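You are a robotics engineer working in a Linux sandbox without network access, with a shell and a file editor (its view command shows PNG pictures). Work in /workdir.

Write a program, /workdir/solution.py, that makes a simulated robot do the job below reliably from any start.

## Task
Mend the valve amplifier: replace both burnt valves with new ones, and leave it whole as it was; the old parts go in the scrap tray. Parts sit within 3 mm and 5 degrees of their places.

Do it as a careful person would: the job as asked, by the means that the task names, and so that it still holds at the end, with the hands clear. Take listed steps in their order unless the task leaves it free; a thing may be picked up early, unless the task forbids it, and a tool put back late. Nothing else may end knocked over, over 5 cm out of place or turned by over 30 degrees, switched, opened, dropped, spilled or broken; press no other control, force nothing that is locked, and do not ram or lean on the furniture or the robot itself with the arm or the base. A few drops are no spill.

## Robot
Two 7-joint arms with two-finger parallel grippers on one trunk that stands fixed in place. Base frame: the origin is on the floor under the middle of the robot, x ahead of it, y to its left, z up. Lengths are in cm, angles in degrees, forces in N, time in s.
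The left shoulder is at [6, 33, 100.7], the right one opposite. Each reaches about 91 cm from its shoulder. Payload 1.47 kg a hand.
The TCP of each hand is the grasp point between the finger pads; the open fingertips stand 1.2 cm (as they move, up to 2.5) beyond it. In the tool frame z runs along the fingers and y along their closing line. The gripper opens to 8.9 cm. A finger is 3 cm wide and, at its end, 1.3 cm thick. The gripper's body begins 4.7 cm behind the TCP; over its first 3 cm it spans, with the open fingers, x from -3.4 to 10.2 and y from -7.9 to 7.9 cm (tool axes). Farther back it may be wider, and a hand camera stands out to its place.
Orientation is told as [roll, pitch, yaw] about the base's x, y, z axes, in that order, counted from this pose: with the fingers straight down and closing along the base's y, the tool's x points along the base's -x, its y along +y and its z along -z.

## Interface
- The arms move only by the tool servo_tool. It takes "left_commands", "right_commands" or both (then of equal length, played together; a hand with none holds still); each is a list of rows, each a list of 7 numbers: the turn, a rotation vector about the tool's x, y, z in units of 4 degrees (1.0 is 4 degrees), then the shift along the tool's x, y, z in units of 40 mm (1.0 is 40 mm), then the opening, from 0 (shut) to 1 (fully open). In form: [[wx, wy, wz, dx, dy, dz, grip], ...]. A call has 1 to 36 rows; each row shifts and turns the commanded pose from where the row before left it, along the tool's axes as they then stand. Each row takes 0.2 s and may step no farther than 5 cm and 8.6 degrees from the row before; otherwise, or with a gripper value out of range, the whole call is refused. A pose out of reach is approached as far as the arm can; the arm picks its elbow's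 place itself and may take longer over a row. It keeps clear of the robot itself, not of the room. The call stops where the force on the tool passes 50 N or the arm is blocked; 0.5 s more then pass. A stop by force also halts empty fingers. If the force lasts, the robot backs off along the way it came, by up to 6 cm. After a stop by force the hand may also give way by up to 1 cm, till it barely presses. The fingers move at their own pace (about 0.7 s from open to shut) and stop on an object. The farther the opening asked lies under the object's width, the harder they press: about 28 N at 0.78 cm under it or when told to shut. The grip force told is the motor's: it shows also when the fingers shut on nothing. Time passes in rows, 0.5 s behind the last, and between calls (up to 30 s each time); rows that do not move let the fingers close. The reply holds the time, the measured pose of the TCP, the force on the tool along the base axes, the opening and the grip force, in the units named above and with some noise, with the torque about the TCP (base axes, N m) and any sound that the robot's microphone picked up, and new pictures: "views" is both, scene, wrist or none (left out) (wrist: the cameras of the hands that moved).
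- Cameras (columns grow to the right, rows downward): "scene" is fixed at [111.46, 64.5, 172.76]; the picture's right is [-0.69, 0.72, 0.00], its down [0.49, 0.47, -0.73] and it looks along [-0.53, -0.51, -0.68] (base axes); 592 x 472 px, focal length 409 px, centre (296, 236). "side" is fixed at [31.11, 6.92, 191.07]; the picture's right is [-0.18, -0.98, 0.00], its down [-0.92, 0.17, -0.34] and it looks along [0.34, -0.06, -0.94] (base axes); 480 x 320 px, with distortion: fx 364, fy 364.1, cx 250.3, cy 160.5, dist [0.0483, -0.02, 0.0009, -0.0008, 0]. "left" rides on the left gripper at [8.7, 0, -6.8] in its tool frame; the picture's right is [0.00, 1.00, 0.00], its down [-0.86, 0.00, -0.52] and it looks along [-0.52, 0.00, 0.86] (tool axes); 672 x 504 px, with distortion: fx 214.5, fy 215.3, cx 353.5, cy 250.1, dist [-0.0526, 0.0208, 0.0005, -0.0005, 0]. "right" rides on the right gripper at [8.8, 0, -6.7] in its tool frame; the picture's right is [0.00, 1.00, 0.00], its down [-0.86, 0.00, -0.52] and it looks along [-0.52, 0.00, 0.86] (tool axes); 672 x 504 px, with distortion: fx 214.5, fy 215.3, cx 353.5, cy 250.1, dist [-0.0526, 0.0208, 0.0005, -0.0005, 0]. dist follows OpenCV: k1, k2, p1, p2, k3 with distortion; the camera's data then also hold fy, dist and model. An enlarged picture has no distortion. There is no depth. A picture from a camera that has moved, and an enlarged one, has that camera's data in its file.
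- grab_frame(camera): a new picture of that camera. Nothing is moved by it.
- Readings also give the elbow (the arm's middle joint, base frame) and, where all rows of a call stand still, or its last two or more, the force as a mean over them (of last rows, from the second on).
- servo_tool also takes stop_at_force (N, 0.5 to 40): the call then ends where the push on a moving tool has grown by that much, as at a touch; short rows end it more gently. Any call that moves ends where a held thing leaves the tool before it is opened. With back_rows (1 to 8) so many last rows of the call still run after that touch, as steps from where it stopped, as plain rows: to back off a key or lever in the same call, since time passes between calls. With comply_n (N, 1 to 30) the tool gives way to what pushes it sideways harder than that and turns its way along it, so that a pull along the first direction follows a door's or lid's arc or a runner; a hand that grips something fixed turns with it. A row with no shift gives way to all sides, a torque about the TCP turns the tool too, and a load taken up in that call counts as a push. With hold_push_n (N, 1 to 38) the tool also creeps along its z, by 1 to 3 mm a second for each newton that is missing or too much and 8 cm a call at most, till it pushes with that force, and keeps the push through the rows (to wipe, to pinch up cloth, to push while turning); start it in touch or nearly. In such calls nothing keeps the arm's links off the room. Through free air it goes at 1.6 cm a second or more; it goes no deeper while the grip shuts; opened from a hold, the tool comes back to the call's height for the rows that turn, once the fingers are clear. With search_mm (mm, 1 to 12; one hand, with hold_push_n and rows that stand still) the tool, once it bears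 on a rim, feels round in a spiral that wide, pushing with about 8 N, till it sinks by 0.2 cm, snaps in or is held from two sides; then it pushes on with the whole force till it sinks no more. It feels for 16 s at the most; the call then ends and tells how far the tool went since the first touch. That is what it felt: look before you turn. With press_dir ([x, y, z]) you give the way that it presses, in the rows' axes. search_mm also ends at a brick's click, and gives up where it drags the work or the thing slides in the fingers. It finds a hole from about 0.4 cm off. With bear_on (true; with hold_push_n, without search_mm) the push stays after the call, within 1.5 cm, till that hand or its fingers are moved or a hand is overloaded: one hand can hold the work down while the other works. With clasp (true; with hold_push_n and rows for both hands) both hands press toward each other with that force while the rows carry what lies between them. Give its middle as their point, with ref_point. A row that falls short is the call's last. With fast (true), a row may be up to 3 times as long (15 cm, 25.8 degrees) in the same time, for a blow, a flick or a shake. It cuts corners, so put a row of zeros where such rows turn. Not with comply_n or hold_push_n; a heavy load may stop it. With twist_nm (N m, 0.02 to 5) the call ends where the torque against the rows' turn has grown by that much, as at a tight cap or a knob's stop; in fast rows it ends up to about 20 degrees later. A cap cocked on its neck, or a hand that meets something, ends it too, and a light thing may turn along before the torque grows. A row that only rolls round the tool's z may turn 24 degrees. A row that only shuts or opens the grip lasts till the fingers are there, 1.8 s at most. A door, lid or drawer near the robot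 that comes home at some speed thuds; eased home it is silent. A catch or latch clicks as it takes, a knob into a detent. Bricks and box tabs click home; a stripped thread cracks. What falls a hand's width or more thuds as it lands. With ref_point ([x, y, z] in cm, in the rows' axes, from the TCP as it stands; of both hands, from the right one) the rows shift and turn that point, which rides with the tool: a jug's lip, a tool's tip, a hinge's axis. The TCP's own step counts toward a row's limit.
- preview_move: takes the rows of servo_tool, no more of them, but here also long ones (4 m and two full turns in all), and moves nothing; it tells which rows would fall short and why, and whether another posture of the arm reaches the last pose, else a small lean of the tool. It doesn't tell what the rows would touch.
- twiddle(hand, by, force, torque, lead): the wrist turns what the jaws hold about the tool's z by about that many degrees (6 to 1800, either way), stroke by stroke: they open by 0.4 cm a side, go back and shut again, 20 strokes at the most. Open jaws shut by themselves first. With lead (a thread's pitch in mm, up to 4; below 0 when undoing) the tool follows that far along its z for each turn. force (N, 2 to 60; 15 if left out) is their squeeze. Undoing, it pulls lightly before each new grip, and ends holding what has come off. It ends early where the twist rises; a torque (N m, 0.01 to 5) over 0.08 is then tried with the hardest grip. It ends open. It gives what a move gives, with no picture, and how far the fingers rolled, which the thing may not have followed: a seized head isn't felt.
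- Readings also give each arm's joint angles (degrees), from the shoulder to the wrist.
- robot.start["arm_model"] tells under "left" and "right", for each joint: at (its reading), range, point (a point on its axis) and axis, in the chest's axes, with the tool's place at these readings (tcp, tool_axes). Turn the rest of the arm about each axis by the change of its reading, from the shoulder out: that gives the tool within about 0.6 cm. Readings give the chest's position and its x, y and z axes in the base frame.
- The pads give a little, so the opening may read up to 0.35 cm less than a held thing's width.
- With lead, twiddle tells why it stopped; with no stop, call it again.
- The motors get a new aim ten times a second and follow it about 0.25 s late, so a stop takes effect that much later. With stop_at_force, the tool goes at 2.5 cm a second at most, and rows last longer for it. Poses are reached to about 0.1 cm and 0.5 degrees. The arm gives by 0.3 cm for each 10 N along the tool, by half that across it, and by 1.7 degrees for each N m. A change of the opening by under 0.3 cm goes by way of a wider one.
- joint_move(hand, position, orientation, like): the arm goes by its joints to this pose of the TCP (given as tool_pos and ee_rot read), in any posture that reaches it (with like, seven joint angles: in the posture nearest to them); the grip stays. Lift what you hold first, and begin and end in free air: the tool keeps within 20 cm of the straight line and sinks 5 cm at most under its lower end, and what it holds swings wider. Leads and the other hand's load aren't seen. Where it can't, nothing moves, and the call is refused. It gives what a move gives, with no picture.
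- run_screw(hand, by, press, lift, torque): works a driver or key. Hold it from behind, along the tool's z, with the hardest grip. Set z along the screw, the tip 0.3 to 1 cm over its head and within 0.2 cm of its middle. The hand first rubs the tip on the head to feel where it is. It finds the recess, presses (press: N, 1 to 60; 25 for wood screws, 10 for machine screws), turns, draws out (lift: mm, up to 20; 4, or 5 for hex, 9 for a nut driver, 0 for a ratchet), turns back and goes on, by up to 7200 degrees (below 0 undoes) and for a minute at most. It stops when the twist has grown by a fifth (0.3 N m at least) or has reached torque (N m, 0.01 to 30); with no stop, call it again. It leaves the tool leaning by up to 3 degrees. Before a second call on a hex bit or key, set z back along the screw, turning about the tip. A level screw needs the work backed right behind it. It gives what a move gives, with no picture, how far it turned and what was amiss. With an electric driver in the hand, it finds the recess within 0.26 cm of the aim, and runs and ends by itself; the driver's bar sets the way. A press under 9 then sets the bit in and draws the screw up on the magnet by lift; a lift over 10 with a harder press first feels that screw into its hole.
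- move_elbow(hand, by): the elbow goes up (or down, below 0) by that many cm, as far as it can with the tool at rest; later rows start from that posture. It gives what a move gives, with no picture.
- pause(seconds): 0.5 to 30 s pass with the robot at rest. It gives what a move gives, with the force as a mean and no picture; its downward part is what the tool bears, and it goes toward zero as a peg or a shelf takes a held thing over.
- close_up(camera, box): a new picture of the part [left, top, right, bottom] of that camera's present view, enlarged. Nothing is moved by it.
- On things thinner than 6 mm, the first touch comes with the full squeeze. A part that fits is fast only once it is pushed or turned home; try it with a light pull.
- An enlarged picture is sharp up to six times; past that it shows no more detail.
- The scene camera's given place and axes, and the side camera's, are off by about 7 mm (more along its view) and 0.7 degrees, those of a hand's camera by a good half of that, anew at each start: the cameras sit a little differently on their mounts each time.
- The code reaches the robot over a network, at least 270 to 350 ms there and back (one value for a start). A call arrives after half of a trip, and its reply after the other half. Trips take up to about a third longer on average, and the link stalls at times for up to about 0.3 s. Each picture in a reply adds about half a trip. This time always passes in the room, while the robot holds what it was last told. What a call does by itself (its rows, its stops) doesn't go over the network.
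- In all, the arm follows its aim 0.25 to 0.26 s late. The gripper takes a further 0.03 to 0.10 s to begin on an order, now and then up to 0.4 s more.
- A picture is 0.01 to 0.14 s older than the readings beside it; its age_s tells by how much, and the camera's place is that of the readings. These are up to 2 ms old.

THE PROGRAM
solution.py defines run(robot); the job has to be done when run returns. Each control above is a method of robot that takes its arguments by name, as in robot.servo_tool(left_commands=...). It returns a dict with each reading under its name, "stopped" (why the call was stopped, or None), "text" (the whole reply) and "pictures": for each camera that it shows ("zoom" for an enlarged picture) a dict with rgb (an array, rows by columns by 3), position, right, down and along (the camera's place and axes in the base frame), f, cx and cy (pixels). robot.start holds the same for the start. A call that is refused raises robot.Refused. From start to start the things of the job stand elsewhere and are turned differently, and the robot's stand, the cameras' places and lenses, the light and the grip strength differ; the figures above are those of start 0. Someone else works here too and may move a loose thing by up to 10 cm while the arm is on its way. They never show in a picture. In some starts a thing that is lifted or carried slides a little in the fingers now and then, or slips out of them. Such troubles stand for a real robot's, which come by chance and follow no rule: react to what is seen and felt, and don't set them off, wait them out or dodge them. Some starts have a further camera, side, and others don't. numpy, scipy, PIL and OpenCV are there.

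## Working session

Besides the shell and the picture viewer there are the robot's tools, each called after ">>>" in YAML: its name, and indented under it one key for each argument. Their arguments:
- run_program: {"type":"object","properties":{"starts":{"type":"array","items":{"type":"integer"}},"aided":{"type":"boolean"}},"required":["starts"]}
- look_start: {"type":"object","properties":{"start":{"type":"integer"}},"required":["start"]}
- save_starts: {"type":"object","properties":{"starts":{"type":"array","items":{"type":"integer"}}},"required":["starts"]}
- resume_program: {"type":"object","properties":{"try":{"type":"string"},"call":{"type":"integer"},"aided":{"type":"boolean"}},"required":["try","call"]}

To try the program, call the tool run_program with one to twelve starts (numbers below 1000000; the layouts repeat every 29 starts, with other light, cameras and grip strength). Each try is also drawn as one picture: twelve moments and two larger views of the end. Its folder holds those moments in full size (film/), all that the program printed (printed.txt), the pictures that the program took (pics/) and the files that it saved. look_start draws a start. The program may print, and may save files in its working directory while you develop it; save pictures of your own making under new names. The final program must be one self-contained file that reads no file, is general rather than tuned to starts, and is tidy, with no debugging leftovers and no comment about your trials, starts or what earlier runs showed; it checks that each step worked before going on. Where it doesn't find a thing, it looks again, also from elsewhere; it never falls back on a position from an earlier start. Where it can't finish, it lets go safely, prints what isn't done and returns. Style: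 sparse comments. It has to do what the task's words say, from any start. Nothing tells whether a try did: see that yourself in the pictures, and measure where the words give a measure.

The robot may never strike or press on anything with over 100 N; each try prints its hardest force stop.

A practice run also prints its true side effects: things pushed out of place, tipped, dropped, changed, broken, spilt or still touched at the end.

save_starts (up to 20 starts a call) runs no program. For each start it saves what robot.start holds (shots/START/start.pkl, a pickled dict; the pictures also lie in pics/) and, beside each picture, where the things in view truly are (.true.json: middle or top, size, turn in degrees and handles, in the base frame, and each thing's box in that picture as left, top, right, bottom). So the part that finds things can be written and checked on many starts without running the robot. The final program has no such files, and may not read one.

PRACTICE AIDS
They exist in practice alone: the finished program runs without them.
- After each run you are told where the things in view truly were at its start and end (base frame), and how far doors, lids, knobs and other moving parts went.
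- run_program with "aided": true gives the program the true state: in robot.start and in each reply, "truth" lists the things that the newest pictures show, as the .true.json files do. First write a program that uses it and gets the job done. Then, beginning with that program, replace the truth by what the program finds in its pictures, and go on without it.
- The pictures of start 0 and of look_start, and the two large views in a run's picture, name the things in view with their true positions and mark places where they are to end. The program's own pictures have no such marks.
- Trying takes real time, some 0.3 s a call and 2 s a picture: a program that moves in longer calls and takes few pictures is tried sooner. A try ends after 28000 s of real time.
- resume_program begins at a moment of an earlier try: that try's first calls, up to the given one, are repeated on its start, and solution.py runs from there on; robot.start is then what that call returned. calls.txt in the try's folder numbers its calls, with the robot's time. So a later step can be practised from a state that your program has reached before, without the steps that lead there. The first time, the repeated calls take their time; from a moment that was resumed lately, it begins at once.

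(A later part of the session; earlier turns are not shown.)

```bash
cd /workdir && cat src/a_geom.py src/b_arm.py
```

```text
"""Replace the two burnt power valves of the amplifier. Lengths in cm, angles in degrees."""
import copy
import itertools
from functools import cached_property, lru_cache, partial

import cv2
import numpy as np
from scipy import ndimage
from scipy.optimize import least_squares
from scipy.spatial.transform import Rotation

UP = np.array([0.0, 0.0, 1.0])
FINGERS_DOWN = np.diag([-1.0, 1.0, -1.0])
FULL_OPENING = 8.9


class Trouble(Exception):
    """A step did not work."""


# ---------------------------------------------------------------- geometry

def vec(*xs):
    return np.array(xs, float)


def norm(v):
    return float(np.linalg.norm(v))


def unit(v):
    return np.asarray(v, float) / np.linalg.norm(v, axis=-1, keepdims=True)


def spin(rotvec):
    """Rotation matrix of a rotation vector in radians."""
    return cv2.Rodrigues(np.asarray(rotvec, float))[0]


def turn_of(R):
    return Rotation.from_matrix(R).as_rotvec()


def yaw_matrix(deg):
    return spin(UP * np.radians(deg))


def heading(deg):
    return vec(np.cos(np.radians(deg)), np.sin(np.radians(deg)), 0)


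def azimuth(v):
    return float(np.degrees(np.arctan2(v[1], v[0])))


def angle(a, b):
    return float(np.degrees(np.arccos(np.clip(unit(a) @ unit(b), -1, 1))))


def wrap(deg):
    return (deg + 180) % 360 - 180


def leaning(az, lean):
    """Tool axes with the camera toward azimuth az and the fingers leaning that way."""
    s, c = np.sin(np.radians(lean)), np.cos(np.radians(lean))
    x, z = c * heading(az) + s * UP, s * heading(az) - c * UP
    return np.column_stack([x, np.cross(z, x), z])


class Pose:
    def __init__(self, p, R=None):
        self.p = np.array(p, float)
        self.R = np.eye(3) if R is None else np.array(R, float)

    def __call__(self, pts):
        return np.asarray(pts, float) @ self.R.T + self.p

    def __mul__(self, other):
        return Pose(self(other.p), self.R @ other.R)

    def inv(self):
        return Pose(-self.R.T @ self.p, self.R.T)

    def moved(self, d):
        return Pose(self.p + d, self.R)

    def raised(self, dz):
        return self.moved(dz * UP)

    def at_height(self, z):
        return self.raised(z - self.p[2])

    def toward(self, other, t):
        return Pose(self.p + t * (other.p - self.p), self.R @ spin(t * turn_of(self.R.T @ other.R)))

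    def turn_to(self, other):
        return np.degrees(norm(turn_of(self.R.T @ other.R)))

    @property
    def yaw(self):
        return azimuth(self.R[:, 0])

    @property
    def axis(self):
        return self.R[:, 2]

    @property
    def tilt(self):
        return angle(self.axis, UP)


ORIGIN = Pose((0, 0, 0))


def upright(p, yaw=0.0):
    return Pose(p, yaw_matrix(yaw))


def box_corners(lo, hi):
    return np.array(list(itertools.product(*zip(lo, hi))), float)


class Box:
    def __init__(self, pose, lo, hi):
        self.pose, self.lo, self.hi = pose, vec(*lo), vec(*hi)
        self.middle, self.reach = pose((self.lo + self.hi) / 2), norm(self.hi - self.lo) / 2

    def distance(self, pts):
        q = np.abs((pts - self.pose.p) @ self.pose.R - (self.lo + self.hi) / 2) - (self.hi - self.lo) / 2
        return np.linalg.norm(np.maximum(q, 0), axis=-1) + np.minimum(q.max(-1), 0)

    def corners(self):
        return self.pose(box_corners(self.lo, self.hi))

    def skin(self):
        axes = [np.linspace(a, b, int(np.ceil(b - a)) + 1) for a, b in zip(self.lo, self.hi)]
        pts = np.stack(np.meshgrid(*axes), -1).reshape(-1, 3)
        return self.pose(pts[(np.isclose(pts, self.lo) | np.isclose(pts, self.hi)).any(1)])


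class Rod(Box):
    """A cylinder about the z axis of a pose."""

    def __init__(self, pose, radius, z0, z1):
        super().__init__(pose, (-radius, -radius, z0), (radius, radius, z1))

    def distance(self, pts):
        d = (pts - self.pose.p) @ self.pose.R
        q = np.stack([np.hypot(d[..., 0], d[..., 1]) - self.hi[0],
                      np.maximum(self.lo[2] - d[..., 2], d[..., 2] - self.hi[2])], -1)
        return np.linalg.norm(np.maximum(q, 0), axis=-1) + np.minimum(q.max(-1), 0)

    def corners(self):
        rim = [self.hi[0] * heading(a) for a in range(0, 360, 30)]
        return self.pose([r + z * UP for r in rim for z in (self.lo[2], self.hi[2])])

    def skin(self):
        low, high = self.corners()[::2], self.corners()[1::2]
        return np.concatenate([low + t * (high - low) for t in np.linspace(0, 1, int(self.hi[2] - self.lo[2]) + 2)])


def finger_reach(opening):
    """How far the fingertips stand beyond the TCP."""
    return float(np.interp(opening, [0, 1.4, 3, 5, 7, FULL_OPENING], [2.4, 2.45, 2.4, 2.25, 1.85, 1.2]))


def finger_boxes(opening):
    w, tip = opening / 2, finger_reach(opening)
    one = [((-1.5, w, tip - 4.2), (1.5, w + 0.65, tip)),
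           ((-0.9, w, tip - 4.6), (0.9, w + 1.35, tip - 0.8)),
           ((-1.4, w, tip - 5.6), (1.4, w + 2.3, tip - 3.9)),
           ((-1.4, min(w + 0.3, 1.6), -5), (1.4, w + 3.5, tip - 5.2))]
    return one + [((lo[0], -hi[1], lo[2]), (hi[0], -lo[1], hi[2])) for lo, hi in one]


PALM = ((-3.4, -5.2, -17), (3.6, 5.2, -4.7))
KNUCKLES = ((-0.9, -8.8, -9.3), (0.9, 8.8, -4.4))
FITTINGS = [((7.6, -1.5, -10.3), (11.2, 1.5, -6.5)), ((3.6, -0.7, -13), (8.5, 0.7, -9)),
            ((-5.7, -2.5, -12.3), (-3, 2.5, -8.1))]


@lru_cache(maxsize=None)
def hand_skin(opening):
    return np.concatenate([Box(ORIGIN, *b).skin() for b in finger_boxes(opening) + [PALM, KNUCKLES] + FITTINGS])


def finger_drop(lean):
    """How far the shut fingers' lowest corner lies under the TCP."""
    return 2.45 * np.cos(np.radians(lean)) + 1.5 * abs(np.sin(np.radians(lean)))


# ---------------------------------------------------------------- arms

LINK_RADIUS = 5.0
WRIST = 24.7
STIFFNESS = vec(25, 25, 14)


class Arm:
    """One arm: its readings, its kinematics and its basic motions."""

    def __init__(self, robot, side, readings):
        self.robot, self.side, self.readings = robot, side, readings
        model = robot.start["arm_model"][side]
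        self.rest = np.array(model["at"], float)
        self.limits = np.array(model["range"], float)
        self.pivots = np.array(model["point"], float)
        self.axes = unit(np.array(model["axis"], float))
        self.flange = Pose(model["tcp"], Rotation.from_matrix(np.array(model["tool_axes"]).T).as_matrix())
        self.chest = np.array(robot.start["chest position"], float)
        self.shoulder = self.chest + self.pivots[0]
        self.aim = self.pose
        self.opening = min(self.width, FULL_OPENING)
        pic = robot.start["pictures"][side]
        self.camera = self.pose.inv() * View(pic).pose
        self.text = ""
        self.outward = np.sign(self.shoulder[1])
        # A wall stands close beside the right shoulder.
        self.elbow_room = max(self.swing(self.joints), 14.0) if side == "right" else 45.0

    def reading(self, name):
        return np.array(self.readings[f"{self.side}_{name}"], float)

    @property
    def pose(self):
        turn = Rotation.from_euler("xyz", self.reading("ee_rot"), degrees=True)
        return Pose(self.reading("tool_pos"), turn.as_matrix() @ FINGERS_DOWN)

    @property
    def width(self):
        return float(self.reading("grip_width"))

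    @property
    def joints(self):
        return self.reading("joint angles")

    def bearing(self, point):
        return azimuth(point - self.shoulder)

    def forward(self, q):
        """Tool pose, joint points and joint axes at joint angles q."""
        R, t, points, axes = np.eye(3), self.chest, [], []
        for pivot, axis, change in zip(self.pivots, self.axes, np.radians(q - self.rest)):
            points.append(R @ pivot + t)
            axes.append(R @ axis)
            R = R @ spin(axis * change)
            t = points[-1] - R @ pivot
        return Pose(t, R) * self.flange, np.array(points), np.array(axes)

    def solve(self, pose, seed):
        """Joint angles for a pose with the third joint kept as in seed; None if out of comfortable reach."""
        q, free = np.array(seed, float), [0, 1, 3, 4, 5, 6]
        for _ in range(40):
            tool, points, axes = self.forward(q)
            error = np.r_[pose.p - tool.p, 20 * turn_of(pose.R @ tool.R.T)]
            if norm(error) < 0.02:
                q[[0, 4, 6]] = wrap(q[[0, 4, 6]])
                inside = np.all(q > self.limits[:, 0] + 14) and np.all(q < self.limits[:, 1] - 14)
                return q if inside and q[3] > 43 else None
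            J = np.vstack([np.cross(axes, tool.p - points).T, 20 * axes.T])[:, free]
            step = np.linalg.solve(J.T @ J + np.eye(6), J.T @ error)
            q[free] += np.degrees(step * min(1, 0.5 / np.abs(step).max()))
        return None

    def posture(self, pose):
        """Joint angles for a pose with the elbow straight up, or None."""
        mirror = np.sign(self.axes[0, 2])
        wrist = pose.p - WRIST * pose.axis
        if norm(wrist - self.shoulder) > 72:
            return None
        bearing = self.bearing(wrist)
        roll = wrap(-mirror * (azimuth(pose.R[:, 1]) + 90 - bearing))
        return self.solve(pose, [mirror * bearing, 10, 0, 95, 0, 75, roll])

    def links(self, q):
        """Centres of balls that cover the links."""
        tool, points, axes = self.forward(q)
        chain = [points[1], points[2], points[3], points[4], points[6]]
        balls = [a + t * (b - a) for a, b in zip(chain, chain[1:]) for t in (0.25, 0.5, 0.75, 1)]
        return np.array(balls + [points[3] - 6.5 * axes[3], points[6] - 8 * tool.axis])

    def swing(self, q):
        """How far the links stand out sideways beyond the shoulder."""
        return ((self.links(q)[:, 1] - self.shoulder[1]) * self.outward).max() + LINK_RADIUS

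    def call(self, name, **arguments):
        reply = getattr(self.robot, name)(**arguments)
        self.readings.update({k: v for k, v in reply.items() if k.startswith(("left_", "right_"))})
        self.text = reply["text"]
        return reply

    def servo(self, rows, **options):
        return self.call("servo_tool", **{self.side + "_commands": rows}, **options)["stopped"]

    def row(self, turn=(0, 0, 0), shift=(0, 0, 0)):
        return [*(float(a) / 4 for a in np.degrees(turn)), *(float(d) / 4 for d in shift), self.opening / FULL_OPENING]

    def line(self, *goals, step=3.0, **options):
        """Go along straight lines through the goals; gives the reason of a stop, or None."""
        path = [self.aim]
        for goal in goals:
            last = path[-1]
            n = max(1, norm(goal.p - last.p) / step, last.turn_to(goal) / 6)
            path += [last.toward(goal, t) for t in np.linspace(0, 1, int(np.ceil(n)) + 1)[1:]]
        for first in range(0, len(path) - 1, 36):
            part = path[first:first + 37]
            steps = [a.inv() * b for a, b in zip(part, part[1:])]
            stopped = self.servo([self.row(turn_of(s.R), s.p) for s in steps], **options)
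            self.aim = part[-1]
            if stopped or norm(self.aim.p - self.pose.p) > 0.5 or self.aim.turn_to(self.pose) > 1.5:
                self.aim = self.pose
                return stopped or ("fell short" if norm(part[-1].p - self.pose.p) > 1.5 else None)
        return None

    def settle(self, goal):
        """Go to a pose nearby, and take up most of what is left over."""
        self.line(goal, step=1.5)
        if norm(goal.p - self.pose.p) > 0.08 or goal.turn_to(self.pose) > 0.3:
            self.line(self.aim.toward(self.aim * self.pose.inv() * goal, 0.8))
            self.aim = goal

    def press(self, force, **options):
        """Push straight down."""
        down = (self.pose.R.T @ -UP).tolist()
        stopped = self.servo([self.row()] * 3, hold_push_n=force, press_dir=down, **options)
        self.ease()
        return stopped

    def nudge(self, shift):
        """Shift the aim a little; gives the force on the tool then."""
        self.servo([self.row(shift=self.pose.R.T @ shift)] + [self.row()] * 3)
        return self.reading("contact_force")

    def ease(self):
        """Give way till the tool no longer presses."""
        force, R = self.reading("contact_force"), self.pose.R
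        for _ in range(6):
            if norm(force) > 1.5:
                force = self.nudge(R @ np.clip(R.T @ force / STIFFNESS, -1, 1))
        self.aim = self.pose

    def jump(self, pose, q):
        """Go to a pose by the joints."""
        angles = Rotation.from_matrix(pose.R @ FINGERS_DOWN).as_euler("xyz", degrees=True)
        stopped = self.call("joint_move", hand=self.side, position=pose.p.tolist(), orientation=angles.tolist(),
                            like=np.asarray(q).tolist())["stopped"]
        self.aim = self.pose if stopped else pose
        return stopped

    def grip(self, opening):
        self.opening = opening
        if abs(self.width - opening) > 0.4:
            self.servo([self.row()])

    def look(self):
        return View(self.call("grab_frame", camera=self.side)["pictures"][self.side], self)

    def zoom(self, points, margin=1.15):
        """An enlarged picture that shows the points."""
        wide = View(self.robot.start["pictures"][self.side])
        wide.pose = self.pose * self.camera
        uv, size = wide.project(points), vec(*wide.size)
        scale = np.clip((np.ptp(uv, axis=0) * margin / size).max(), 1 / 6, 1)
        half = size * scale / 2
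        centre = np.clip((uv.min(0) + uv.max(0)) / 2, half, size - half)
        box = np.round(np.r_[centre - half, centre + half]).astype(int).tolist()
        return View(self.call("close_up", camera=self.side, box=box)["pictures"]["zoom"], self)

    def eye_pose(self, target, distance, az, lean):
        """The tool pose from which the camera sees the target in its middle."""
        R = leaning(az, lean)
        return Pose(target - R @ (self.camera.p + distance * self.camera.axis), R)
```

```bash
cd /workdir && cat src/f_shapes.py src/g_bench.py
```

```text
# ---------------------------------------------------------------- the things, in their own axes

CHASSIS_TOP = 5.5
ROW = -3.2
SOCKETS = (-7.5, -2.0)
SMALL_VALVES = (3.4, 8.1)
SEATED = 8.9
SOCKET_DEPTH = 1.4
TRANSFORMERS = [(2.7, 10.3, 11.5), (-9.05, -2.9, 10.4)]
ROOF, HANDLE_TOP = 9.22, 11.45
TRAY_FLOOR = 0.4


class Part:
    """A thing on the bench: outline holds the edges that pictures show, shape the room that it takes."""

    good_fit = 0.3

    def __init__(self, name, pose, on_amp=False):
        self.name, self.pose, self.on_amp = name, pose, on_amp
        self.skin = np.concatenate([s.skin() for s in self.shape(ORIGIN)])
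        self.in_hand = self.lost = False

    @property
    def solids(self):
        return self.shape(self.pose)

    @property
    def corners(self):
        return np.concatenate([s.corners() for s in self.solids])


class Amp(Part):
    outline = np.concatenate([rectangle(-7.5, 7.5, -13.5, 13.5, CHASSIS_TOP)]
                             + [rectangle(3.62, 5.78, *t) for t in TRANSFORMERS])
    slack = (1.2, 1.2, 0, 0, 0, 5)

    @staticmethod
    def shape(pose):
        return ([Box(pose, (-7.5, -13.5, 0), (7.5, 13.5, CHASSIS_TOP + 0.2)), Box(pose, (-9.3, -7.3, 1.5), (-7.5, 3.2, 3.7))]
                + [Box(pose, (2.2, y0, CHASSIS_TOP), (6.8, y1, top)) for y0, y1, top in TRANSFORMERS]
                + [Rod(pose * Pose((ROW, y, 0)), 1.05, CHASSIS_TOP, 10.9) for y in SMALL_VALVES]
                + [Rod(pose * Pose((ROW, y, 0)), 0.3, CHASSIS_TOP, CHASSIS_TOP + 1.5) for y in (-12.1, 12.1)])


class Tray(Part):
    outline = rectangle(-7.5, 7.5, -6.75, 6.75, 2.9, trim=1.2)
    good_fit = 0.25

    @staticmethod
    def shape(pose):
        return ([Box(pose, (x - 0.3, -6.75, 0), (x + 0.3, 6.75, 3)) for x in (-7.2, 7.2)]
                + [Box(pose, (-7.5, y - 0.3, 0), (7.5, y + 0.3, 3)) for y in (-6.45, 6.45)])

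    def holds(self, p):
        return bool(np.all(np.abs(self.pose.inv()(p)) < (6.5, 5.8, 5.5)))


class Cage(Part):
    outline = np.concatenate([rectangle(-0.52, 0.52, -3.4, 3.4, HANDLE_TOP, 0.5, 0.2), mirrored(
        line((1.6, 0, ROOF), (1.6, 10.8, ROOF)), line((0, 10.8, ROOF), (1.6, 10.8, ROOF), 0.2),
        line((1.6, 10.78, ROOF), (3.3, 10.78, 7.3), 0.3))])
    width, opening = 1.4, 4.6
    slack, play = (1.5, 1.5, 0, 0, 0, 8), (0.3, 1, 0.8, 10, 3, 2)

    @staticmethod
    def shape(pose):
        return [Box(pose, (-3.4, -10.8, 0), (3.4, 10.8, 7.3)), Box(pose, (-2.5, -10.8, 7.3), (2.5, 10.8, 8.3)),
                Box(pose, (-1.6, -10.8, 8.3), (1.6, 10.8, ROOF)), Box(pose, (-0.75, -3.6, ROOF), (0.75, 3.6, HANDLE_TOP)),
                Box(pose, (-2, -13.2, 0), (2, 13.2, 0.3))]

    def grasps(self, floor):
        """Tool poses that hold the handle, each with a cost."""
        return [(abs(lean - 15) / 40 + (az > 0), self.pose * Pose((ROOF + 0.45 + finger_drop(lean)) * UP, leaning(az, lean)))
                for az in (-90, 90) for lean in (15, 25, 35, 0)]

    def between(self, tool):
        """Its pose in the tool's axes, once the fingers have shut on it."""
        held = tool.inv() * self.pose
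        return held.moved(vec(0, -held(HANDLE_TOP * UP)[1], 0))


class Valve(Part):
    """A power valve; its middle is the origin and its top is up."""

    width, opening = 2.83, 4.8
    play = (0.8, 0.15, 1.2, 1.5, 12, 0)

    # Where the coating of the glass ends, and the edges inside it.
    coating, plates = 3.05, [(0.72, -0.2, 0.72, 1.6, 5)]

    @classmethod
    def outline(cls, eye):
        toward, far = np.arctan2(eye[1], eye[0]), np.hypot(eye[0], eye[1])

        def ring(radius, z, n):
            return arc(radius, z, n, toward, np.clip(np.arccos(min(radius / far, 1)), 1.0, 1.4))

        def flanks(r0, z0, r1, z1, n):
            ways = [heading(np.degrees(toward + k * np.arccos(min(r0 / far, 1)))) for k in (1, -1)]
            return [line(r0 * w + z0 * UP, r1 * w + z1 * UP, (z1 - z0) / n) for w in ways]

        parts = [ring(1.45, cls.coating, 10), ring(1.61, -1.05, 14), ring(1.61, -3.1, 10)]
        parts.append(arc(1.245, 4.1, 28) if eye[2] > 4.1 + 0.3 * far else ring(1.245, 4.1, 10))
        if abs(eye[2]) > 1.8 * far:
            return np.concatenate(parts + [ring(1.45, -1.05, 10)])
        sides = [(1.61, -3.1, 1.61, -1.05, 7), (1.45, 2.4, 1.3, 3.9, 4)] + cls.plates
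        return np.concatenate(parts + [edge for side in sides for edge in flanks(*side)])

    @staticmethod
    def shape(pose):
        return [Rod(pose, 1.6, -3.1, 4.5), Rod(pose, 1.0, -4.5, -3.1)]

    @staticmethod
    def lying(p, az):
        """The pose of a valve on its side with its top toward az."""
        return Pose(p, yaw_matrix(az) @ spin((0, np.radians(92), 0)))

    @staticmethod
    def standing(p):
        return [upright(p, yaw) for yaw in range(0, 360, 15)]

    @property
    def stands(self):
        return self.pose.tilt < 45

    @property
    def slack(self):
        return (1.5, 1.5, 0, 0, 0, 0) if self.stands else (0.1, 1.5, 1.5, 15, 0, 0)

    def grasps(self, floor):
        """Tool poses that hold the glass, each with a cost."""
        if self.stands:
            return [(abs(lean) / 60, self.pose * Pose(2.7 * UP, leaning(az - self.pose.yaw, lean)))
                    for az in range(0, 360, 15) for lean in (0, 12, 25)]
        top, grasps = azimuth(self.pose.axis), []
        for cost, az, lean in [(0, top, -27), (0.3, top, -15), (0.6, top, 0), (0.9, top, 15),
                               (0.2, top + 180, 52), (0.5, top + 180, 40), (1.0, top + 180, 25)]:
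            tcp = self.pose(1.2 * UP) - np.sin(np.radians(lean)) * heading(az)
            grasps.append((cost, Pose(tcp, leaning(az, lean)).at_height(floor + 0.3 + finger_drop(lean))))
        return grasps

    def between(self, tool):
        """Its pose in the tool's axes, once the fingers have shut on it."""
        held = tool.inv() * self.pose
        y, z = vec(0, 1, 0), unit(held.axis * (1, 0, 1))
        return Pose(held.p * (1, 0, 1), np.column_stack([np.cross(y, z), y, z]))


class BurntValve(Valve):
    coating, plates = 1.6, [(1.45, 1.6, 1.45, 2.6, 3)]


# ---------------------------------------------------------------- the bench

def best_views(views, point, count=4):
    """The views that show a point from nearest."""
    def cost(view):
        ray = point - view.pose.p
        return norm(ray) + 100 * (view.sample(view.free, point) == 0 or ray @ view.pose.axis < 5)
    return sorted(views, key=cost)[:count]


class Bench:
    """What is known of the desk and the things on it."""

    CELL = 0.5
    XS, YS = np.arange(15, 100, CELL), np.arange(-60, 95, CELL)
    TRUNK = Box(ORIGIN, (-20, -45, 0), (12, 45, 102))

    def __init__(self):
        self.desk = 75.0
        self.amp = self.tray = self.cage = None
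        self.burnt, self.new = [], []
        self.bare = np.zeros((len(self.XS), len(self.YS)), bool)
        self.clutter = np.zeros(self.bare.shape, np.float32)

    def parts(self, *skip):
        """The things whose places on the bench are known."""
        return [p for p in [self.amp, self.tray, self.cage] + self.burnt + self.new
                if p and p not in skip and not p.in_hand]

    def solids(self, *skip):
        return [s for part in self.parts(*skip) for s in part.solids]

    def level(self, height):
        return grid(self.XS, self.YS, self.desk + height)

    def lookup(self, layer, pts):
        index = np.round((pts[..., :2] - (self.XS[0], self.YS[0])) / self.CELL).astype(int)
        return layer[np.clip(index[..., 0], 0, len(self.XS) - 1), np.clip(index[..., 1], 0, len(self.YS) - 1)]

    def gap(self, pts, solids, most=2.5):
        """The least distance from the points to the solids, the desk and its clutter."""
        gap = min(most, (pts[:, 2] - self.desk - self.lookup(self.clutter, pts)).min())
        lo, hi = pts.min(0) - most, pts.max(0) + most
        for solid in solids + [self.TRUNK]:
            if np.all(solid.middle + solid.reach > lo) and np.all(solid.middle - solid.reach < hi):
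                gap = min(gap, solid.distance(pts).min())
        return gap

    @property
    def ceiling(self):
        """The height of the tallest thing that the hands pass over."""
        return max([self.desk + (13.5 if self.cage else 17)] + [p.corners[:, 2].max() for p in self.parts()])

    def socket(self, y):
        return self.amp.pose((ROW, y, SEATED))

    def floor_at(self, pts):
        """The height of what a thing would rest on."""
        on_amp, on_tray = (np.all(np.abs(part.pose.inv()(pts)[..., :2]) < half, -1)
                           for part, half in ((self.amp, (7.5, 13.5)), (self.tray, (7.2, 6.4))))
        return self.desk + CHASSIS_TOP * on_amp + TRAY_FLOOR * on_tray

    def move(self, part, pose):
        """Note a new pose of a part, and of what it carries."""
        change = pose * part.pose.inv()
        for other in self.parts(part):
            if other.on_amp if part is self.amp else part is self.tray and part.holds(other.pose.p):
                other.pose = change * other.pose
        part.pose, part.lost = pose, False

    def spot_amp(self, views):
        """Where the amplifier roughly is, or None."""
        bare = np.nan_to_num(np.fmax.reduce(gather(views, "wood", self.level(4))))
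        red = mean_seen(gather(views, "red", self.level(2)))
        middle, score = best_block(1 - np.maximum(bare, np.minimum(2 * red, 1)), self.XS, self.YS, (15, 27))
        return middle + self.desk * UP if score > 0.5 else None

    def find_amp(self, views, middle, with_cage):
        """The amplifier's pose near a rough place, or None."""
        outline = np.concatenate([Amp.outline] + [Cage.outline + (ROW, 0, CHASSIS_TOP)] * with_cage)
        pose, score = fit(best_views(views, middle), outline, upright((*middle[:2], self.desk)), (5, 5, 0, 0, 0, 30), 0.06)
        note("find amp", pose, score)
        return pose if score > Amp.good_fit else None

    def find_tray(self, views):
        """The tray's pose, or None."""
        middle, score = best_block(mean_seen(gather(views, "red", self.level(2))), self.XS, self.YS, (15, 13.5))
        if score < 0.3:
            return None
        rough = upright(middle + self.desk * UP, self.tray.pose.yaw if self.tray else 0)
        pose, score = fit(best_views(views, middle), Tray.outline, rough, (3, 3, 0, 0, 0, 40), 0.08)
        note("find tray", pose, score)
        return pose if score > Tray.good_fit else None

    def find_cage(self, views):
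        """The cage's pose near where it last was, or None."""
        last = upright(self.cage.pose.p, self.cage.pose.yaw)
        views, found = best_views(views, last.p), []
        if norm((last.p - self.amp.pose.p)[:2]) < 16:
            found.append(fit(views, Cage.outline, last.at_height(self.desk + CHASSIS_TOP + 1), (3, 3, 1.5, 8, 8, 15), 0.06))
        found.append(fit(views, Cage.outline, last.at_height(self.desk), (12, 12, 0, 0, 0, 50), 0.06))
        pose, score = max(found, key=lambda f: f[1])
        pose, score = fit(views, Cage.outline, pose, (0.8, 0.8, 0.8, 5, 8, 3))
        note("find cage", pose, score)
        return pose if score > Cage.good_fit else None

    def find_valves(self, views, kind, middle, radius, *skip):
        """Yield the poses of valves near a place that are none of the known parts, the likelier first."""
        pts = self.level(0)
        pts[..., 2] = self.floor_at(pts) + 2
        blobs = cv2.GaussianBlur(mean_seen(gather(views, "odd", pts)), (0, 0), 1.2)
        on_desk = ndimage.uniform_filter(self.bare.astype(float), 17) > 0.3
        wanted = on_desk & (np.linalg.norm((pts - middle)[..., :2], axis=-1) < radius)
        peaks = wanted & (blobs > 0.45) & (blobs == ndimage.maximum_filter(blobs, 9))
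        taken = self.solids(*skip)
        for p in pts[peaks][np.argsort(-blobs[peaks])][:30]:
            if min(s.distance(p) for s in taken) < 0.9:
                continue
            near = best_views(views, p)
            sunk = 0.6 if p[2] > self.desk + CHASSIS_TOP else 0.0
            pose, score = fit(near, kind.outline, Pose(p + (2.5 - sunk) * UP), (1.6, 1.6, sunk + 0.1, 0, 0, 0), 0.07)
            if score < 0.33:
                sides = [Valve.lying(p - 0.45 * UP + 0.5 * heading(az), az) for az in (0, 90, 180, 270)]
                pose, score = max([(pose, score)] + [fit(near, kind.outline, side, (0.2, 1.5, 3.5, 50, 0, 0), 0.07)
                                                     for side in sides], key=lambda f: f[1])
            note("candidate", pose, score)
            if score > Valve.good_fit and min(s.distance(pose.p) for s in taken) > 0.5:
                taken += Valve.shape(pose)
                yield pose

    def map_desk(self, views):
        """Note where the desk is bare, and how tall the other things on it are."""
        views = [view.without(self.solids()) for view in views]
        ground = gather(views, "wood", self.level(0.1))
        seen = np.isfinite(ground).any(0)
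        known = np.min([s.distance(self.level(1.5)) for s in self.solids()], 0)
        known[self.floor_at(self.level(0)) > self.desk] = 0
        self.bare[seen] = mean_seen(ground)[seen] > 0.55
        self.bare |= known < 0.8
        regions, _ = ndimage.label(ndimage.binary_opening(ndimage.binary_closing(self.bare), iterations=3))
        main = regions == np.bincount(regions[regions > 0]).argmax()
        desk = np.zeros(seen.shape, np.uint8)
        cv2.fillConvexPoly(desk, cv2.convexHull(cv2.findNonZero(main.astype(np.uint8))), 1)
        self.bare &= desk > 0
        filled = ~self.bare & seen & ndimage.binary_erosion(desk, iterations=3)
        height = 0.8 * filled
        for z, top in ((1.5, 3), (4.5, 6.5), (8, 12)):
            filled &= np.nansum(gather(views, "wood", self.level(z)), 0) < 0.5
            filled = ndimage.binary_opening(filled & ((known > 4) | (top <= 3)), np.ones((3, 3)))
            height[filled] = top
        self.clutter = np.where(seen | (known < 2), ndimage.maximum_filter(height, 3), self.clutter)

    def free_spots(self, part, pose, near):
        """Places on the bare desk for a part turned as in pose, the better first."""
        ground = self.level(1.5)
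        room = np.minimum(ndimage.distance_transform_edt(ndimage.median_filter(self.bare, 2)) * self.CELL,
                          np.min([s.distance(ground) for s in self.solids(part)], 0))
        room[self.floor_at(ground) > self.desk] = 0
        glass = np.min([np.full(room.shape, 12.0)] + [v.solids[0].distance(ground) for v in self.new if v is not part], 0)
        spots = grid(self.XS[::4], self.YS[::4], self.desk).reshape(-1, 3)
        footprint = spots[:, None] + (part.skin @ pose.R.T)[::3]
        room, glass = self.lookup(room, footprint).min(1), self.lookup(glass, footprint).min(1)
        score = np.minimum(room, 7) + 0.3 * glass - 0.05 * np.linalg.norm((spots - near)[:, :2], axis=1)
        return [spots[k] for k in np.argsort(-score)[:40] if room[k] > 1.2]
```

```bash
cd /workdir && cat src/h_hand.py
```

```text
# ---------------------------------------------------------------- hands at the bench

class Hand(Arm):
    """An arm that moves among the things on the bench, looks at them and handles them."""

    def __init__(self, robot, side, readings, bench):
        super().__init__(robot, side, readings)
        self.bench = bench
        self.load = self.held = None

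    def body(self):
        """Points on the hand and its load, in the tool's axes."""
        skin = hand_skin(round(self.width, 1))
        return np.concatenate([skin, self.held(self.load.skin)]) if self.load else skin

    def reach(self, pose):
        """Joint angles for a pose at which the links keep clear of the robot and the room, or None."""
        q = self.posture(pose) if norm((pose.p - WRIST * pose.axis - self.shoulder)[:2]) > 20 else None
        if q is None or self.swing(q) > self.elbow_room:
            return None
        gap = self.bench.gap(self.links(q)[8:], self.bench.solids(), LINK_RADIUS + 2)
        return q if gap > LINK_RADIUS + 1 else None

    def move(self, *goals, **options):
        """Go along straight lines, where nothing should be in the way."""
        stopped = self.line(*goals, **options)
        self.check_load(stopped)
        if stopped:
            raise Trouble(f"the {self.side} hand was stopped: {stopped}")

    def glide(self, goal, margin=1.5):
        """Go to a pose by the lowest way that clears everything."""
        start, body, solids = self.aim, self.body(), self.bench.solids()
        marks = [start, goal]
        if start.turn_to(goal) > 60:
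            q = self.reach(goal)
            if q is None:
                raise Trouble(f"the {self.side} hand can't get there")
            marks.insert(1, Pose((start.p + goal.p) / 2, self.forward((self.joints + q) / 2)[0].R))
        way = [start]
        for a, b in zip(marks, marks[1:]):
            n = int(max(norm((b.p - a.p)[:2]) / 2, a.turn_to(b) / 5)) + 1
            way += [a.toward(b, k / n) for k in range(1, n + 1)]
        heights = []
        for pose in way:
            heights.append(pose.p[2])
            while self.bench.gap(pose.at_height(heights[-1])(body), solids) < margin and heights[-1] < self.bench.ceiling + 25:
                heights[-1] += 0.5
        heights = ndimage.maximum_filter1d(heights, 3)
        heights = np.minimum(np.maximum.accumulate(heights), np.maximum.accumulate(heights[::-1])[::-1])
        way = [pose.at_height(z) for pose, z in zip(way, heights)]
        for leg in ([way[0]], way[1:], [goal]):
            if norm(leg[-1].p - self.aim.p) > 0.05 or len(leg) > 1:
                self.move(*leg, step=2.2)

    def travel(self, goal):
        """Go to a pose; the empty hand goes far by its joints, high over the bench."""
        body = self.body()
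        start, end = (p.raised(max(0, self.bench.ceiling + 5.5 - p(body)[:, 2].min())) for p in (self.aim, goal))
        q = self.reach(end)
        if self.load or q is None or (norm(goal.p - self.aim.p) < 15 and self.aim.turn_to(goal) < 25):
            return self.glide(goal)
        if start.p[2] > self.aim.p[2]:
            self.move(start)
        stopped = self.jump(end, q)
        if stopped:
            raise Trouble(f"the {self.side} hand was stopped: {stopped}")
        if end.p[2] > goal.p[2]:
            self.move(goal)

    def park(self):
        self.travel(Pose(self.shoulder + vec(29, 0, 18), leaning(0, 0)))

    def survey(self, target, distance, turn, lean):
        """A picture of a place from about this side of it; None if no such pose can be reached."""
        for share, tilt in itertools.product((1, 0.8, 1.2, 0.6, 0.3), (lean, 10, 0, 25, 40)):
            pose = self.eye_pose(target, distance, self.bearing(target) + share * turn, tilt)
            if self.reach(pose) is not None and self.bench.gap(pose(self.body()), self.bench.solids(), 5) > 4:
                self.travel(pose)
                self.call("pause", seconds=0.6)
                return self.look()
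        return None

    def survey_round(self, target, distance=27):
        views = [self.survey(target, distance, turn, lean) for turn, lean in ((-90, 5), (0, 25), (90, 5))]
        return [view for view in views if view]

    def choose(self, options, part, rise):
        """Yield those (cost, tool pose) options that have room round a part and are in reach, the better first."""
        skin, others = hand_skin(part.opening), self.bench.solids(part)
        rooms = [self.bench.gap(pose(skin), others, 1.5) for _, pose in options]
        rolls = [abs(wrap(azimuth(pose.R[:, 1]) + 90 - self.bearing(pose.p))) for _, pose in options]
        costs = [cost - room + roll / 500 for (cost, _), room, roll in zip(options, rooms, rolls)]
        for k in np.argsort(costs):
            pose = options[k][1]
            if rooms[k] > 0.15 and self.reach(pose) is not None and self.reach(pose.raised(rise)) is not None:
                yield pose

    def place_for(self, part, held, places, rise=7.0):
        """Which of some poses suits the hand best for a part held like this; None if none does."""
        options = [(self.aim.turn_to(tool) / 500, tool) for tool in (place * held.inv() for place in places)]
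        return next((tool * held for tool in self.choose(options, part, rise)), None)

    def grasp_for(self, part, *aims):
        """A grasp of a part that lets it be put in one of the poses of the first list that allows any."""
        grasps = list(itertools.islice(self.choose(part.grasps(self.bench.floor_at(part.pose.p)), part, 7), 12))
        for places, grasp in itertools.product(aims, grasps):
            if self.place_for(part, part.between(grasp), places, 11):
                return grasp
        raise Trouble(f"the {part.name} can't be grasped where it is")

    def locate(self, part, spread=None):
        """Look at a part from here and note where it is; tells whether it is there."""
        view = self.zoom(part.corners + 1.2 * unit(part.corners - part.corners.mean(0)))
        pose, score = fit([view], part.outline, part.pose, spread or part.slack)
        note("locate " + part.name, pose, score, part=part)
        if score > part.good_fit:
            self.bench.move(part, pose)
        else:
            part.lost = True
        return not part.lost

    def pick(self, part, grasp):
        """Shut the fingers on a part, following it where it stands a little elsewhere."""
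        grasp = part.pose.inv() * grasp
        self.grip(part.opening)
        for _ in range(3):
            tool = part.pose * grasp
            hover = tool.raised(part.corners[:, 2].max() + 1.5 - tool(hand_skin(part.opening))[:, 2].min())
            self.travel(hover)
            if not self.locate(part):
                raise Trouble(f"the {part.name} is not where it was")
            if norm((part.pose * grasp).p - tool.p) < 0.6:
                break
        tool = part.pose * grasp
        self.move(tool.at_height(hover.p[2]))
        self.move(tool, step=0.5, stop_at_force=5)
        seen = part.pose
        if not self.locate(part) or norm(part.pose.p - seen.p) > 0.7:
            raise Trouble(f"the {part.name} is not between the fingers")
        self.settle(part.pose * grasp)
        self.grip(0)
        if abs(self.width - part.width) > 0.35:
            part.lost = True
            raise Trouble(f"the fingers missed the {part.name}")
        self.load, self.held = part, part.between(self.pose)
        part.in_hand, part.on_amp = True, False

    def check_load(self, stopped=None):
        """Note where the load is; it is lost if it has left the fingers."""
        part = self.load
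        if part and (self.width < part.width - 0.5 or "left the tool" in (stopped or "")):
            part.pose, part.lost = self.pose * self.held, True
            part.pose = part.pose.raised(self.bench.floor_at(part.pose.p) - part.corners[:, 2].min())
            self.load, part.in_hand = None, False
            raise Trouble(f"the {part.name} slipped out of the fingers")
        if part:
            part.pose = self.pose * self.held

    def look_at_load(self):
        """See how the load sits in the fingers."""
        part = self.load
        self.check_load()
        view = self.zoom(part.corners + 0.8 * unit(part.corners - part.corners.mean(0)))
        views = [view.showing(part.solids) if isinstance(part, Valve) else view]
        pose, score = part.pose, quality(views, part.outline, part.pose)
        scores = [score]
        for share, enough in ((0.25, 1.0), (1, 0.7), (2, 0.5)):
            if score < enough:
                other, better = fit(views, part.outline, part.pose, share * np.array(part.play))
                scores.append(better)
                end_on = angle(other.axis, view.pose.p - other.p) < 12
                if better > score + 0.07 and not end_on:
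                    pose, score = other, better
        note("in hand " + part.name, pose, np.array(scores), (self.held.inv() * self.pose.inv() * pose).p, part=part)
        if score > part.good_fit:
            self.held, part.pose = self.pose.inv() * pose, pose
        return score > part.good_fit

    def look_at_amp(self):
        amp = self.bench.amp
        hiding = [s for part in [self.load] + self.bench.parts(amp) if part for s in part.solids]
        pose, score = fit([self.look().without(hiding)], amp.outline, amp.pose, amp.slack)
        note("amp", pose, score, part=amp)
        if score > amp.good_fit:
            self.bench.move(amp, pose)
        return score > amp.good_fit

    def carry(self, place):
        self.travel(place * self.held.inv())

    def line_up(self, place):
        """Bring the load to a pose near by, looking at how it sits till that no longer changes."""
        for _ in range(3):
            before = self.held
            self.look_at_load()
            if self.reach(place * self.held.inv()) is None:
                raise Trouble(f"the {self.load.name} sits too crooked in the fingers")
            self.settle(place * self.held.inv())
            if norm(before.p - self.held.p) < 0.4 and before.turn_to(self.held) < 3:
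                break
        self.check_load()

    def lower(self, place, force):
        """Lower the load till it touches; gives how far over the place it then is."""
        tool = place * self.held.inv()
        stopped = self.line(tool.raised(-0.8), step=0.2, stop_at_force=force)
        self.check_load(stopped)
        note("lowered", None, bool(stopped), self.load.pose.p - place.p, part=self.load)
        return self.load.pose.p[2] - place.p[2]

    def holds_fast(self):
        """Whether the load stays put under a light pull."""
        height, pull, lift = self.pose.p[2], 0.0, 0.0
        while pull < 2.5 and lift < 0.9:
            pull, lift = -self.nudge(0.15 * UP)[2], lift + 0.15
        note("pull", None, pull, lift, self.pose.p[2] - height)
        self.nudge(-lift * UP)
        return pull >= 2.5

    def let_go(self):
        """Open the fingers and draw them up clear of what they held."""
        part, self.load = self.load, None
        self.grip(part.opening if part else FULL_OPENING / 2)
        if part:
            part.in_hand = False
        self.rise()

    def rise(self, margin=1.5):
        body, solids, lift = self.body(), self.bench.solids(), 0.0
        while lift < 20 and self.bench.gap(self.aim.raised(lift)(body), solids) < margin:
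            lift += 0.5
        if lift:
            self.move(self.aim.raised(lift), step=1.5)

    def set_down(self, place):
        """Put the load on a level floor, and see that it is there."""
        part = self.load
        self.line_up(place.raised(1.2))
        if abs(self.lower(place, 3.5)) > 0.6:
            self.move(self.aim.raised(2))
            raise Trouble(f"the {part.name} did not come to rest where it should")
        part.pose = upright((*part.pose.p[:2], place.p[2]), part.pose.yaw)
        self.let_go()
        if not self.locate(part):
            raise Trouble(f"the {part.name} is not where it was put")
```

```bash
cd /workdir && cat src/i_job.py src/dev.py mk.sh
```

```text
# ---------------------------------------------------------------- the job

TRIES = 8
# Views of the bench: place from the amplifier, distance, turn from the arm's bearing, lean.
SURVEYS = {"right": [((-2, -16), 32, 0, 25), ((-2, -14), 34, 75, 0), ((-2, -10), 34, -90, 5), ((4, -12), 32, 30, 15)],
           "left": [((-9, 4), 36, 0, 25), ((-4, 14), 37, -100, 0), ((-2, 14), 37, 100, 0), ((-8, 28), 35, 0, 25),
                    ((-4, 40), 37, -100, 0), ((-6, 56), 35, 0, 25)]}


class Job:
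    def __init__(self, robot):
        self.robot, self.bench = robot, Bench()
        readings = dict(robot.start)
        self.left, self.right = (Hand(robot, side, readings, self.bench) for side in ("left", "right"))
        self.first_views = [View(pic) for pic in robot.start["pictures"].values()]
        self.seat = Pose((ROW, 0, CHASSIS_TOP))
        self.fitting = None
        self.active = None

    def steps(self):
        return ([("finding the parts", self.find_parts), ("taking the cage off", self.take_cage_off)]
                + [(f"scrapping burnt valve {k + 1}", partial(self.scrap, k)) for k in (0, 1)]
                + [("checking the scrap tray", self.check_tray)]
                + [(f"fitting new valve {k + 1}", partial(self.fit_valve, y)) for k, y in enumerate(SOCKETS)]
                + [("putting the cage back", self.put_cage_back)])

    def run(self):
        todo = self.steps()
        while todo and self.attempt(*todo[0]):
            todo.pop(0)
        for hand in (self.left, self.right):
            self.attempt(f"clearing the {hand.side} hand", partial(self.clear, hand))
        print("Not done: " + "; ".join(name for name, _ in todo) if todo else "The amplifier is mended.")

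    def attempt(self, name, step):
        """Do a step, beginning it again from how things stand whenever it goes wrong."""
        for again in range(TRIES):
            try:
                if again and self.active and not self.active.load:
                    self.active.let_go()
                note("== " + name)
                step()
                return True
            except (Trouble, self.robot.Refused) as trouble:
                print(f"{name}: {trouble}")
                note(f"!! {name}: {trouble}")
        return False

    def use(self, hand):
        """Make this hand the working one, with the other out of its way."""
        if self.active not in (hand, None):
            self.active.park()
        self.active = hand
        return hand

    def clear(self, hand):
        if hand.load:
            self.use(hand)
            self.put_aside(hand)
        hand.park()

    # ------------------------------------------------------------ looking

    def survey(self, hand, middle):
        self.use(hand).grip(FULL_OPENING)
        views = [hand.survey(middle + vec(*offset, 0), *way) for offset, *way in SURVEYS[hand.side]]
        return [view for view in views if view]

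    def find_parts(self):
        bench = self.bench
        middle = bench.spot_amp(self.first_views)
        self.first_views = []
        if middle is None:
            views = [self.use(hand).survey(vec(50, y, bench.desk), 45, 0, 10)
                     for hand, y in ((self.right, -25), (self.right, -5), (self.left, 5), (self.left, 30))]
            middle = bench.spot_amp([view for view in views if view])
        if middle is None:
            raise Trouble("the amplifier is not in view")
        views = {}
        for hand in (self.right, self.left):
            views[hand] = self.survey(hand, middle)
            bench.desk = calibrate(hand, views[hand], middle)
            note("desk", None, bench.desk, len(views[hand]), hand.camera.p)
        both = views[self.left] + views[self.right]
        amp, tray = bench.find_amp(both, middle, True), bench.find_tray(both)
        if not (amp and tray):
            raise Trouble("the amplifier and the tray were not both found")
        bench.amp, bench.tray = Amp("amplifier", amp), Tray("scrap tray", tray)
        bench.cage = Cage("cage", amp * self.seat, on_amp=True)
        bench.burnt = [BurntValve("burnt valve", upright(bench.socket(y)), on_amp=True) for y in SOCKETS]
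        bench.new = []
        bench.map_desk(both)
        bench.new = [Valve("new valve", pose) for pose in itertools.islice(bench.find_valves(both, Valve, amp.p, 75), 2)]
        if len(bench.new) < 2:
            raise Trouble("two new valves were not found")
        bench.map_desk(both)

    def search(self, hand, part):
        """Look for a lost part round where it last was, then all over the bench."""
        bench, last = self.bench, part.pose.p
        self.use(hand).grip(FULL_OPENING)
        views = hand.survey_round(last)
        for radius in (18, 120):
            if radius > 18:
                views += self.survey(hand, bench.amp.pose.p)
            if part is bench.cage:
                pose = bench.find_cage(views)
            else:
                found = bench.find_valves(views, type(part), last, radius, part)
                pose = next((p for p in found if part in bench.burnt or not bench.tray.holds(p.p)), None)
            if pose:
                bench.move(part, pose)
                bench.map_desk(views)
                return
        raise Trouble(f"the {part.name} was not found")

    # ------------------------------------------------------------ handling

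    def spots(self, part, near):
        """Poses in which a part can be put aside, as lists of equally good ones."""
        bench = self.bench
        if part is bench.cage:
            turned = bench.amp.pose
            return [[Pose(p, turned.R)] for p in bench.free_spots(part, turned, near)]
        return [Valve.standing(p + 4.5 * UP) for p in bench.free_spots(part, ORIGIN, near)]

    def put_aside(self, hand):
        part = hand.load
        places = (hand.place_for(part, hand.held, poses) for poses in self.spots(part, part.pose.p))
        place = next(filter(None, places), None)
        if not place:
            raise Trouble(f"there is no free place for the {part.name}")
        hand.carry(place.raised(2))
        hand.set_down(place)

    def take_cage_off(self):
        hand, bench, cage = self.use(self.left), self.bench, self.bench.cage
        if not hand.load:
            if cage.lost:
                self.search(hand, cage)
            if bench.amp.pose.inv()(cage.pose.p)[2] < 1 and cage.pose.tilt < 5:
                return
            hand.pick(cage, hand.grasp_for(cage, [bench.amp.pose * self.seat]))
        self.lift_cage(hand)
        self.put_aside(hand)

    def lift_cage(self, hand):
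        """Draw the cage straight up off the valves, if it is over them."""
        seat = self.bench.amp.pose * self.seat
        if norm((hand.load.pose.p - seat.p)[:2]) > 4 or hand.load.pose.p[2] > seat.p[2] + 9:
            return
        hand.move(hand.aim.raised(max(0, seat.p[2] + 2.2 - hand.load.corners[:, 2].min())), step=1)
        hand.move(seat.at_height(hand.load.pose.p[2]) * hand.held.inv(), step=1)
        hand.move(seat.raised(9.5) * hand.held.inv(), step=1.5)

    def tray_places(self, valve):
        bench = self.bench
        spots = [bench.tray.pose((x, y, TRAY_FLOOR + 4.5)) for x in (0, -3.5, 3.5) for y in (-2.8, 2.8)]
        others = [s for v in bench.burnt if v is not valve for s in v.solids]
        return [Valve.standing(p) for p in spots if min(s.distance(p - vec(0, 0, 3)) for s in others) > 2.6]

    def scrap(self, index):
        hand, bench, valve = self.use(self.right), self.bench, self.bench.burnt[index]
        if not hand.load:
            if valve.lost:
                self.search(hand, valve)
            if bench.tray.holds(valve.pose.p):
                return
            hand.pick(valve, hand.grasp_for(valve, *self.tray_places(valve)))
            hand.move(hand.aim.raised(SOCKET_DEPTH + 1.6), step=0.3)
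        for _ in range(3):
            places = (hand.place_for(valve, hand.held, poses) for poses in self.tray_places(valve))
            place = next(filter(None, places), None)
            if not place:
                raise Trouble("there is no place in the tray that the hand can reach")
            hand.carry(place.raised(4.5))
            before = bench.tray.pose
            self.look_at_tray(hand)
            if norm(bench.tray.pose.p - before.p) < 0.6:
                return hand.set_down(place)
        raise Trouble("the tray keeps changing its place")

    def look_at_tray(self, hand):
        bench, tray = self.bench, self.bench.tray
        view = hand.look()
        hiding = [s for part in bench.burnt for s in part.solids]
        pose, score = fit([view.without(hiding)], tray.outline, tray.pose, (1.2, 1.2, 0, 0, 0, 8), 0.08)
        note("tray", pose, score, part=tray)
        if score < tray.good_fit:
            pose = bench.find_tray(hand.survey_round(tray.pose.p, 32))
        if not pose:
            raise Trouble("the tray is not in view")
        bench.move(tray, pose)

    def check_tray(self):
        hand, bench = self.use(self.right), self.bench
        if not hand.load and hand.survey(bench.tray.pose.p + 4 * UP, 24, 45, 10):
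            self.look_at_tray(hand)
            for valve in bench.burnt:
                hand.locate(valve)
        for index in (0, 1):
            self.scrap(index)

    def fit_valve(self, y):
        hand, bench = self.use(self.left), self.bench
        self.fitting = valve = self.fitting or min((v for v in bench.new if not v.on_amp),
                                                   key=lambda v: (v.stands, norm(v.pose.p - bench.socket(y))))
        if not hand.load:
            if valve.lost:
                self.search(hand, valve)
            aside = [] if valve.stands else self.spots(valve, valve.pose.p)[:40:6]
            hand.pick(valve, hand.grasp_for(valve, Valve.standing(bench.socket(y)), *aside))
            hand.move(hand.aim.raised(SOCKET_DEPTH + 1.6), step=0.6)
            hand.look_at_load()
        place = hand.place_for(valve, hand.held, Valve.standing(bench.socket(y)))
        if not place:
            self.put_aside(hand)
            raise Trouble("the valve had to be stood on the desk for a better grip")
        self.plug(hand, y, place.yaw)
        self.fitting = None

    def plug(self, hand, y, yaw):
        """Push the held valve home in a socket, try it, let go and look at it."""
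        bench, valve = self.bench, hand.load
        hand.carry(upright(bench.socket(y), yaw).raised(SOCKET_DEPTH + 2))
        hand.look_at_amp()
        place = upright(bench.socket(y), yaw)
        hand.line_up(place.raised(SOCKET_DEPTH + 0.8))
        if hand.lower(place, 8) > 0.6:
            hand.press(10, search_mm=5)
        hand.press(12)
        hand.look_at_load()
        note("pushed", None, valve.pose.p - place.p, part=valve)
        if valve.pose.p[2] - place.p[2] > 0.4 or not hand.holds_fast():
            hand.move(hand.aim.raised(SOCKET_DEPTH + 1.6), step=0.3)
            raise Trouble("the valve did not go home")
        valve.pose = place
        hand.let_go()
        if not hand.locate(valve, (0.5, 0.5, 0, 0, 0, 0)) or norm(valve.pose.p - place.p) > 0.3:
            raise Trouble("the valve does not sit in its socket")
        valve.on_amp = True

    def put_cage_back(self):
        hand, bench, cage = self.use(self.left), self.bench, self.bench.cage
        if not hand.load:
            if cage.lost:
                self.search(hand, cage)
            hand.pick(cage, hand.grasp_for(cage, [bench.amp.pose * self.seat]))
            hand.move(hand.aim.raised(2), step=1)
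            hand.look_at_load()
        if norm((cage.pose.p - bench.amp.pose(self.seat.p))[:2]) > 2.5:
            hand.carry((bench.amp.pose * self.seat).raised(10))
            hand.look_at_amp()
            hand.line_up((bench.amp.pose * self.seat).raised(9.5))
        hand.move((bench.amp.pose * self.seat).raised(2.2) * hand.held.inv(), step=0.5, stop_at_force=6)
        hand.look_at_amp()
        place = bench.amp.pose * self.seat
        hand.line_up(place.raised(2.0))
        if hand.lower(place, 6) > 0.5:
            hand.press(8, search_mm=5)
            hand.check_load()
        if cage.pose.p[2] - place.p[2] > 0.5:
            hand.move(hand.aim.raised(1.2))
            raise Trouble("the cage did not go down over its pins")
        cage.pose = place
        hand.let_go()
        if not hand.locate(cage, (0.6, 0.6, 0.8, 4, 4, 3)) or np.abs(cage.corners - cage_corners(place)).max() > 0.5:
            raise Trouble("the cage does not sit on the amplifier")
        cage.on_amp = True


def cage_corners(pose):
    return np.concatenate([s.corners() for s in Cage.shape(pose)])


def run(robot):
    Job(robot).run()


import pickle as _pk, time as _tm
np.set_printoptions(precision=2, suppress=True, linewidth=170)
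_S = {'truth': [], 'n': 0, 'replies': [], 'log': None, 't': 0}
def things(r, name): return [t for t in r.get('truth', []) if t['name'] == name and 'centre' in t]
def _w(s):
    if _S['log'] is None: _S['log'] = open(_S.get('path', 'log.txt'), 'w')
    _S['log'].write(s + '\n'); _S['log'].flush()
def _err(part, pose):
    name = {'new valve': 'power valve', 'cage': 'valve cage', 'amplifier': 'valve amplifier'}.get(part.name, part.name)
    mid = pose((0, 0, {'valve cage': 5.72, 'valve amplifier': 5.83, 'scrap tray': 1.5}.get(name, 0)))
    ts = things(_S, name)
    if not ts: return ''
    t = min(ts, key=lambda t: norm(t['centre'] - mid))
    return ' ERR %s true yaw %s tilt %s' % (mid - t['centre'], t['yaw'], t['tilt'])
def note(tag, pose=None, *more, part=None):
    w = '' if pose is None else '%s yaw %.1f tilt %.1f az %.0f' % (pose.p, pose.yaw, pose.tilt, azimuth(pose.axis))
    e = _err(part, pose or part.pose) if part else ''
    _w('# %s %s %s%s' % (tag, w, ' '.join(str(round(float(m), 2) if isinstance(m, (float, np.floating)) else m) for m in more), e))
_call0 = Arm.call
def _call(self, name, **k):
    try: r = _call0(self, name, **k)
    except Exception as e:
        _w('   REFUSED %s %s' % (name, str(e)[:200])); raise
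    _S['n'] += 1
    if r.get('truth'): _S['truth'] = r['truth']
    _S['replies'].append((name, k, {a: ({c: {x: y for x, y in p.items() if x != 'rgb'} for c, p in b.items()} if a == 'pictures' else b) for a, b in r.items()}))
    if name not in ('grab_frame', 'close_up'):
        rows = k.get(self.side + '_commands', [])
        opt = {a: b for a, b in k.items() if a in ('stop_at_force', 'hold_push_n', 'search_mm')}
        extra = [l for l in r['text'].split('\n') if any(x in l for x in ('heard', 'leant', 'short', 'went', 'sank', 'felt'))]
        P = self.pose
        _w('%4d t%.0f %s %s%s %s az %.0f tl %.0f w %.2f F%s J3 %.0f J7 %.0f sw %.1f %s %s %s' % (_S['n'], r['time_s'], self.side[0].upper(), name[:5], len(rows) or '', P.p, azimuth(P.R[:, 1]) + 90, 180 - P.tilt, self.width,
           np.round(self.reading('contact_force')).astype(int), self.joints[2], self.joints[6], self.swing(self.joints), opt or '', ('TOUCH' if 'changed by as much' in (r['stopped'] or '') else (r['stopped'] or '')[:110]), ' | '.join(extra)[:200]))
    else: _w('%4d pic %s' % (_S['n'], name))
    return r
Arm.call = _call
if 'Job' in globals():
    _run0 = run
    def run(robot):
        t0 = _tm.process_time()
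        try: _run0(robot)
        finally:
            _w('cpu %.0f s' % (_tm.process_time() - t0))
            if 'path' not in _S: _pk.dump({'start': robot.start, 'replies': _S['replies']}, open('replay.pkl', 'wb'))
#!/bin/bash
cd /workdir
cat src/[a-k]_*.py src/dev.py > lib.py
cp lib.py solution.py
[ -n "$1" ] && cat lib.py src/$1.py > solution.py
python3 -c "import ast;ast.parse(open('solution.py').read())"
```

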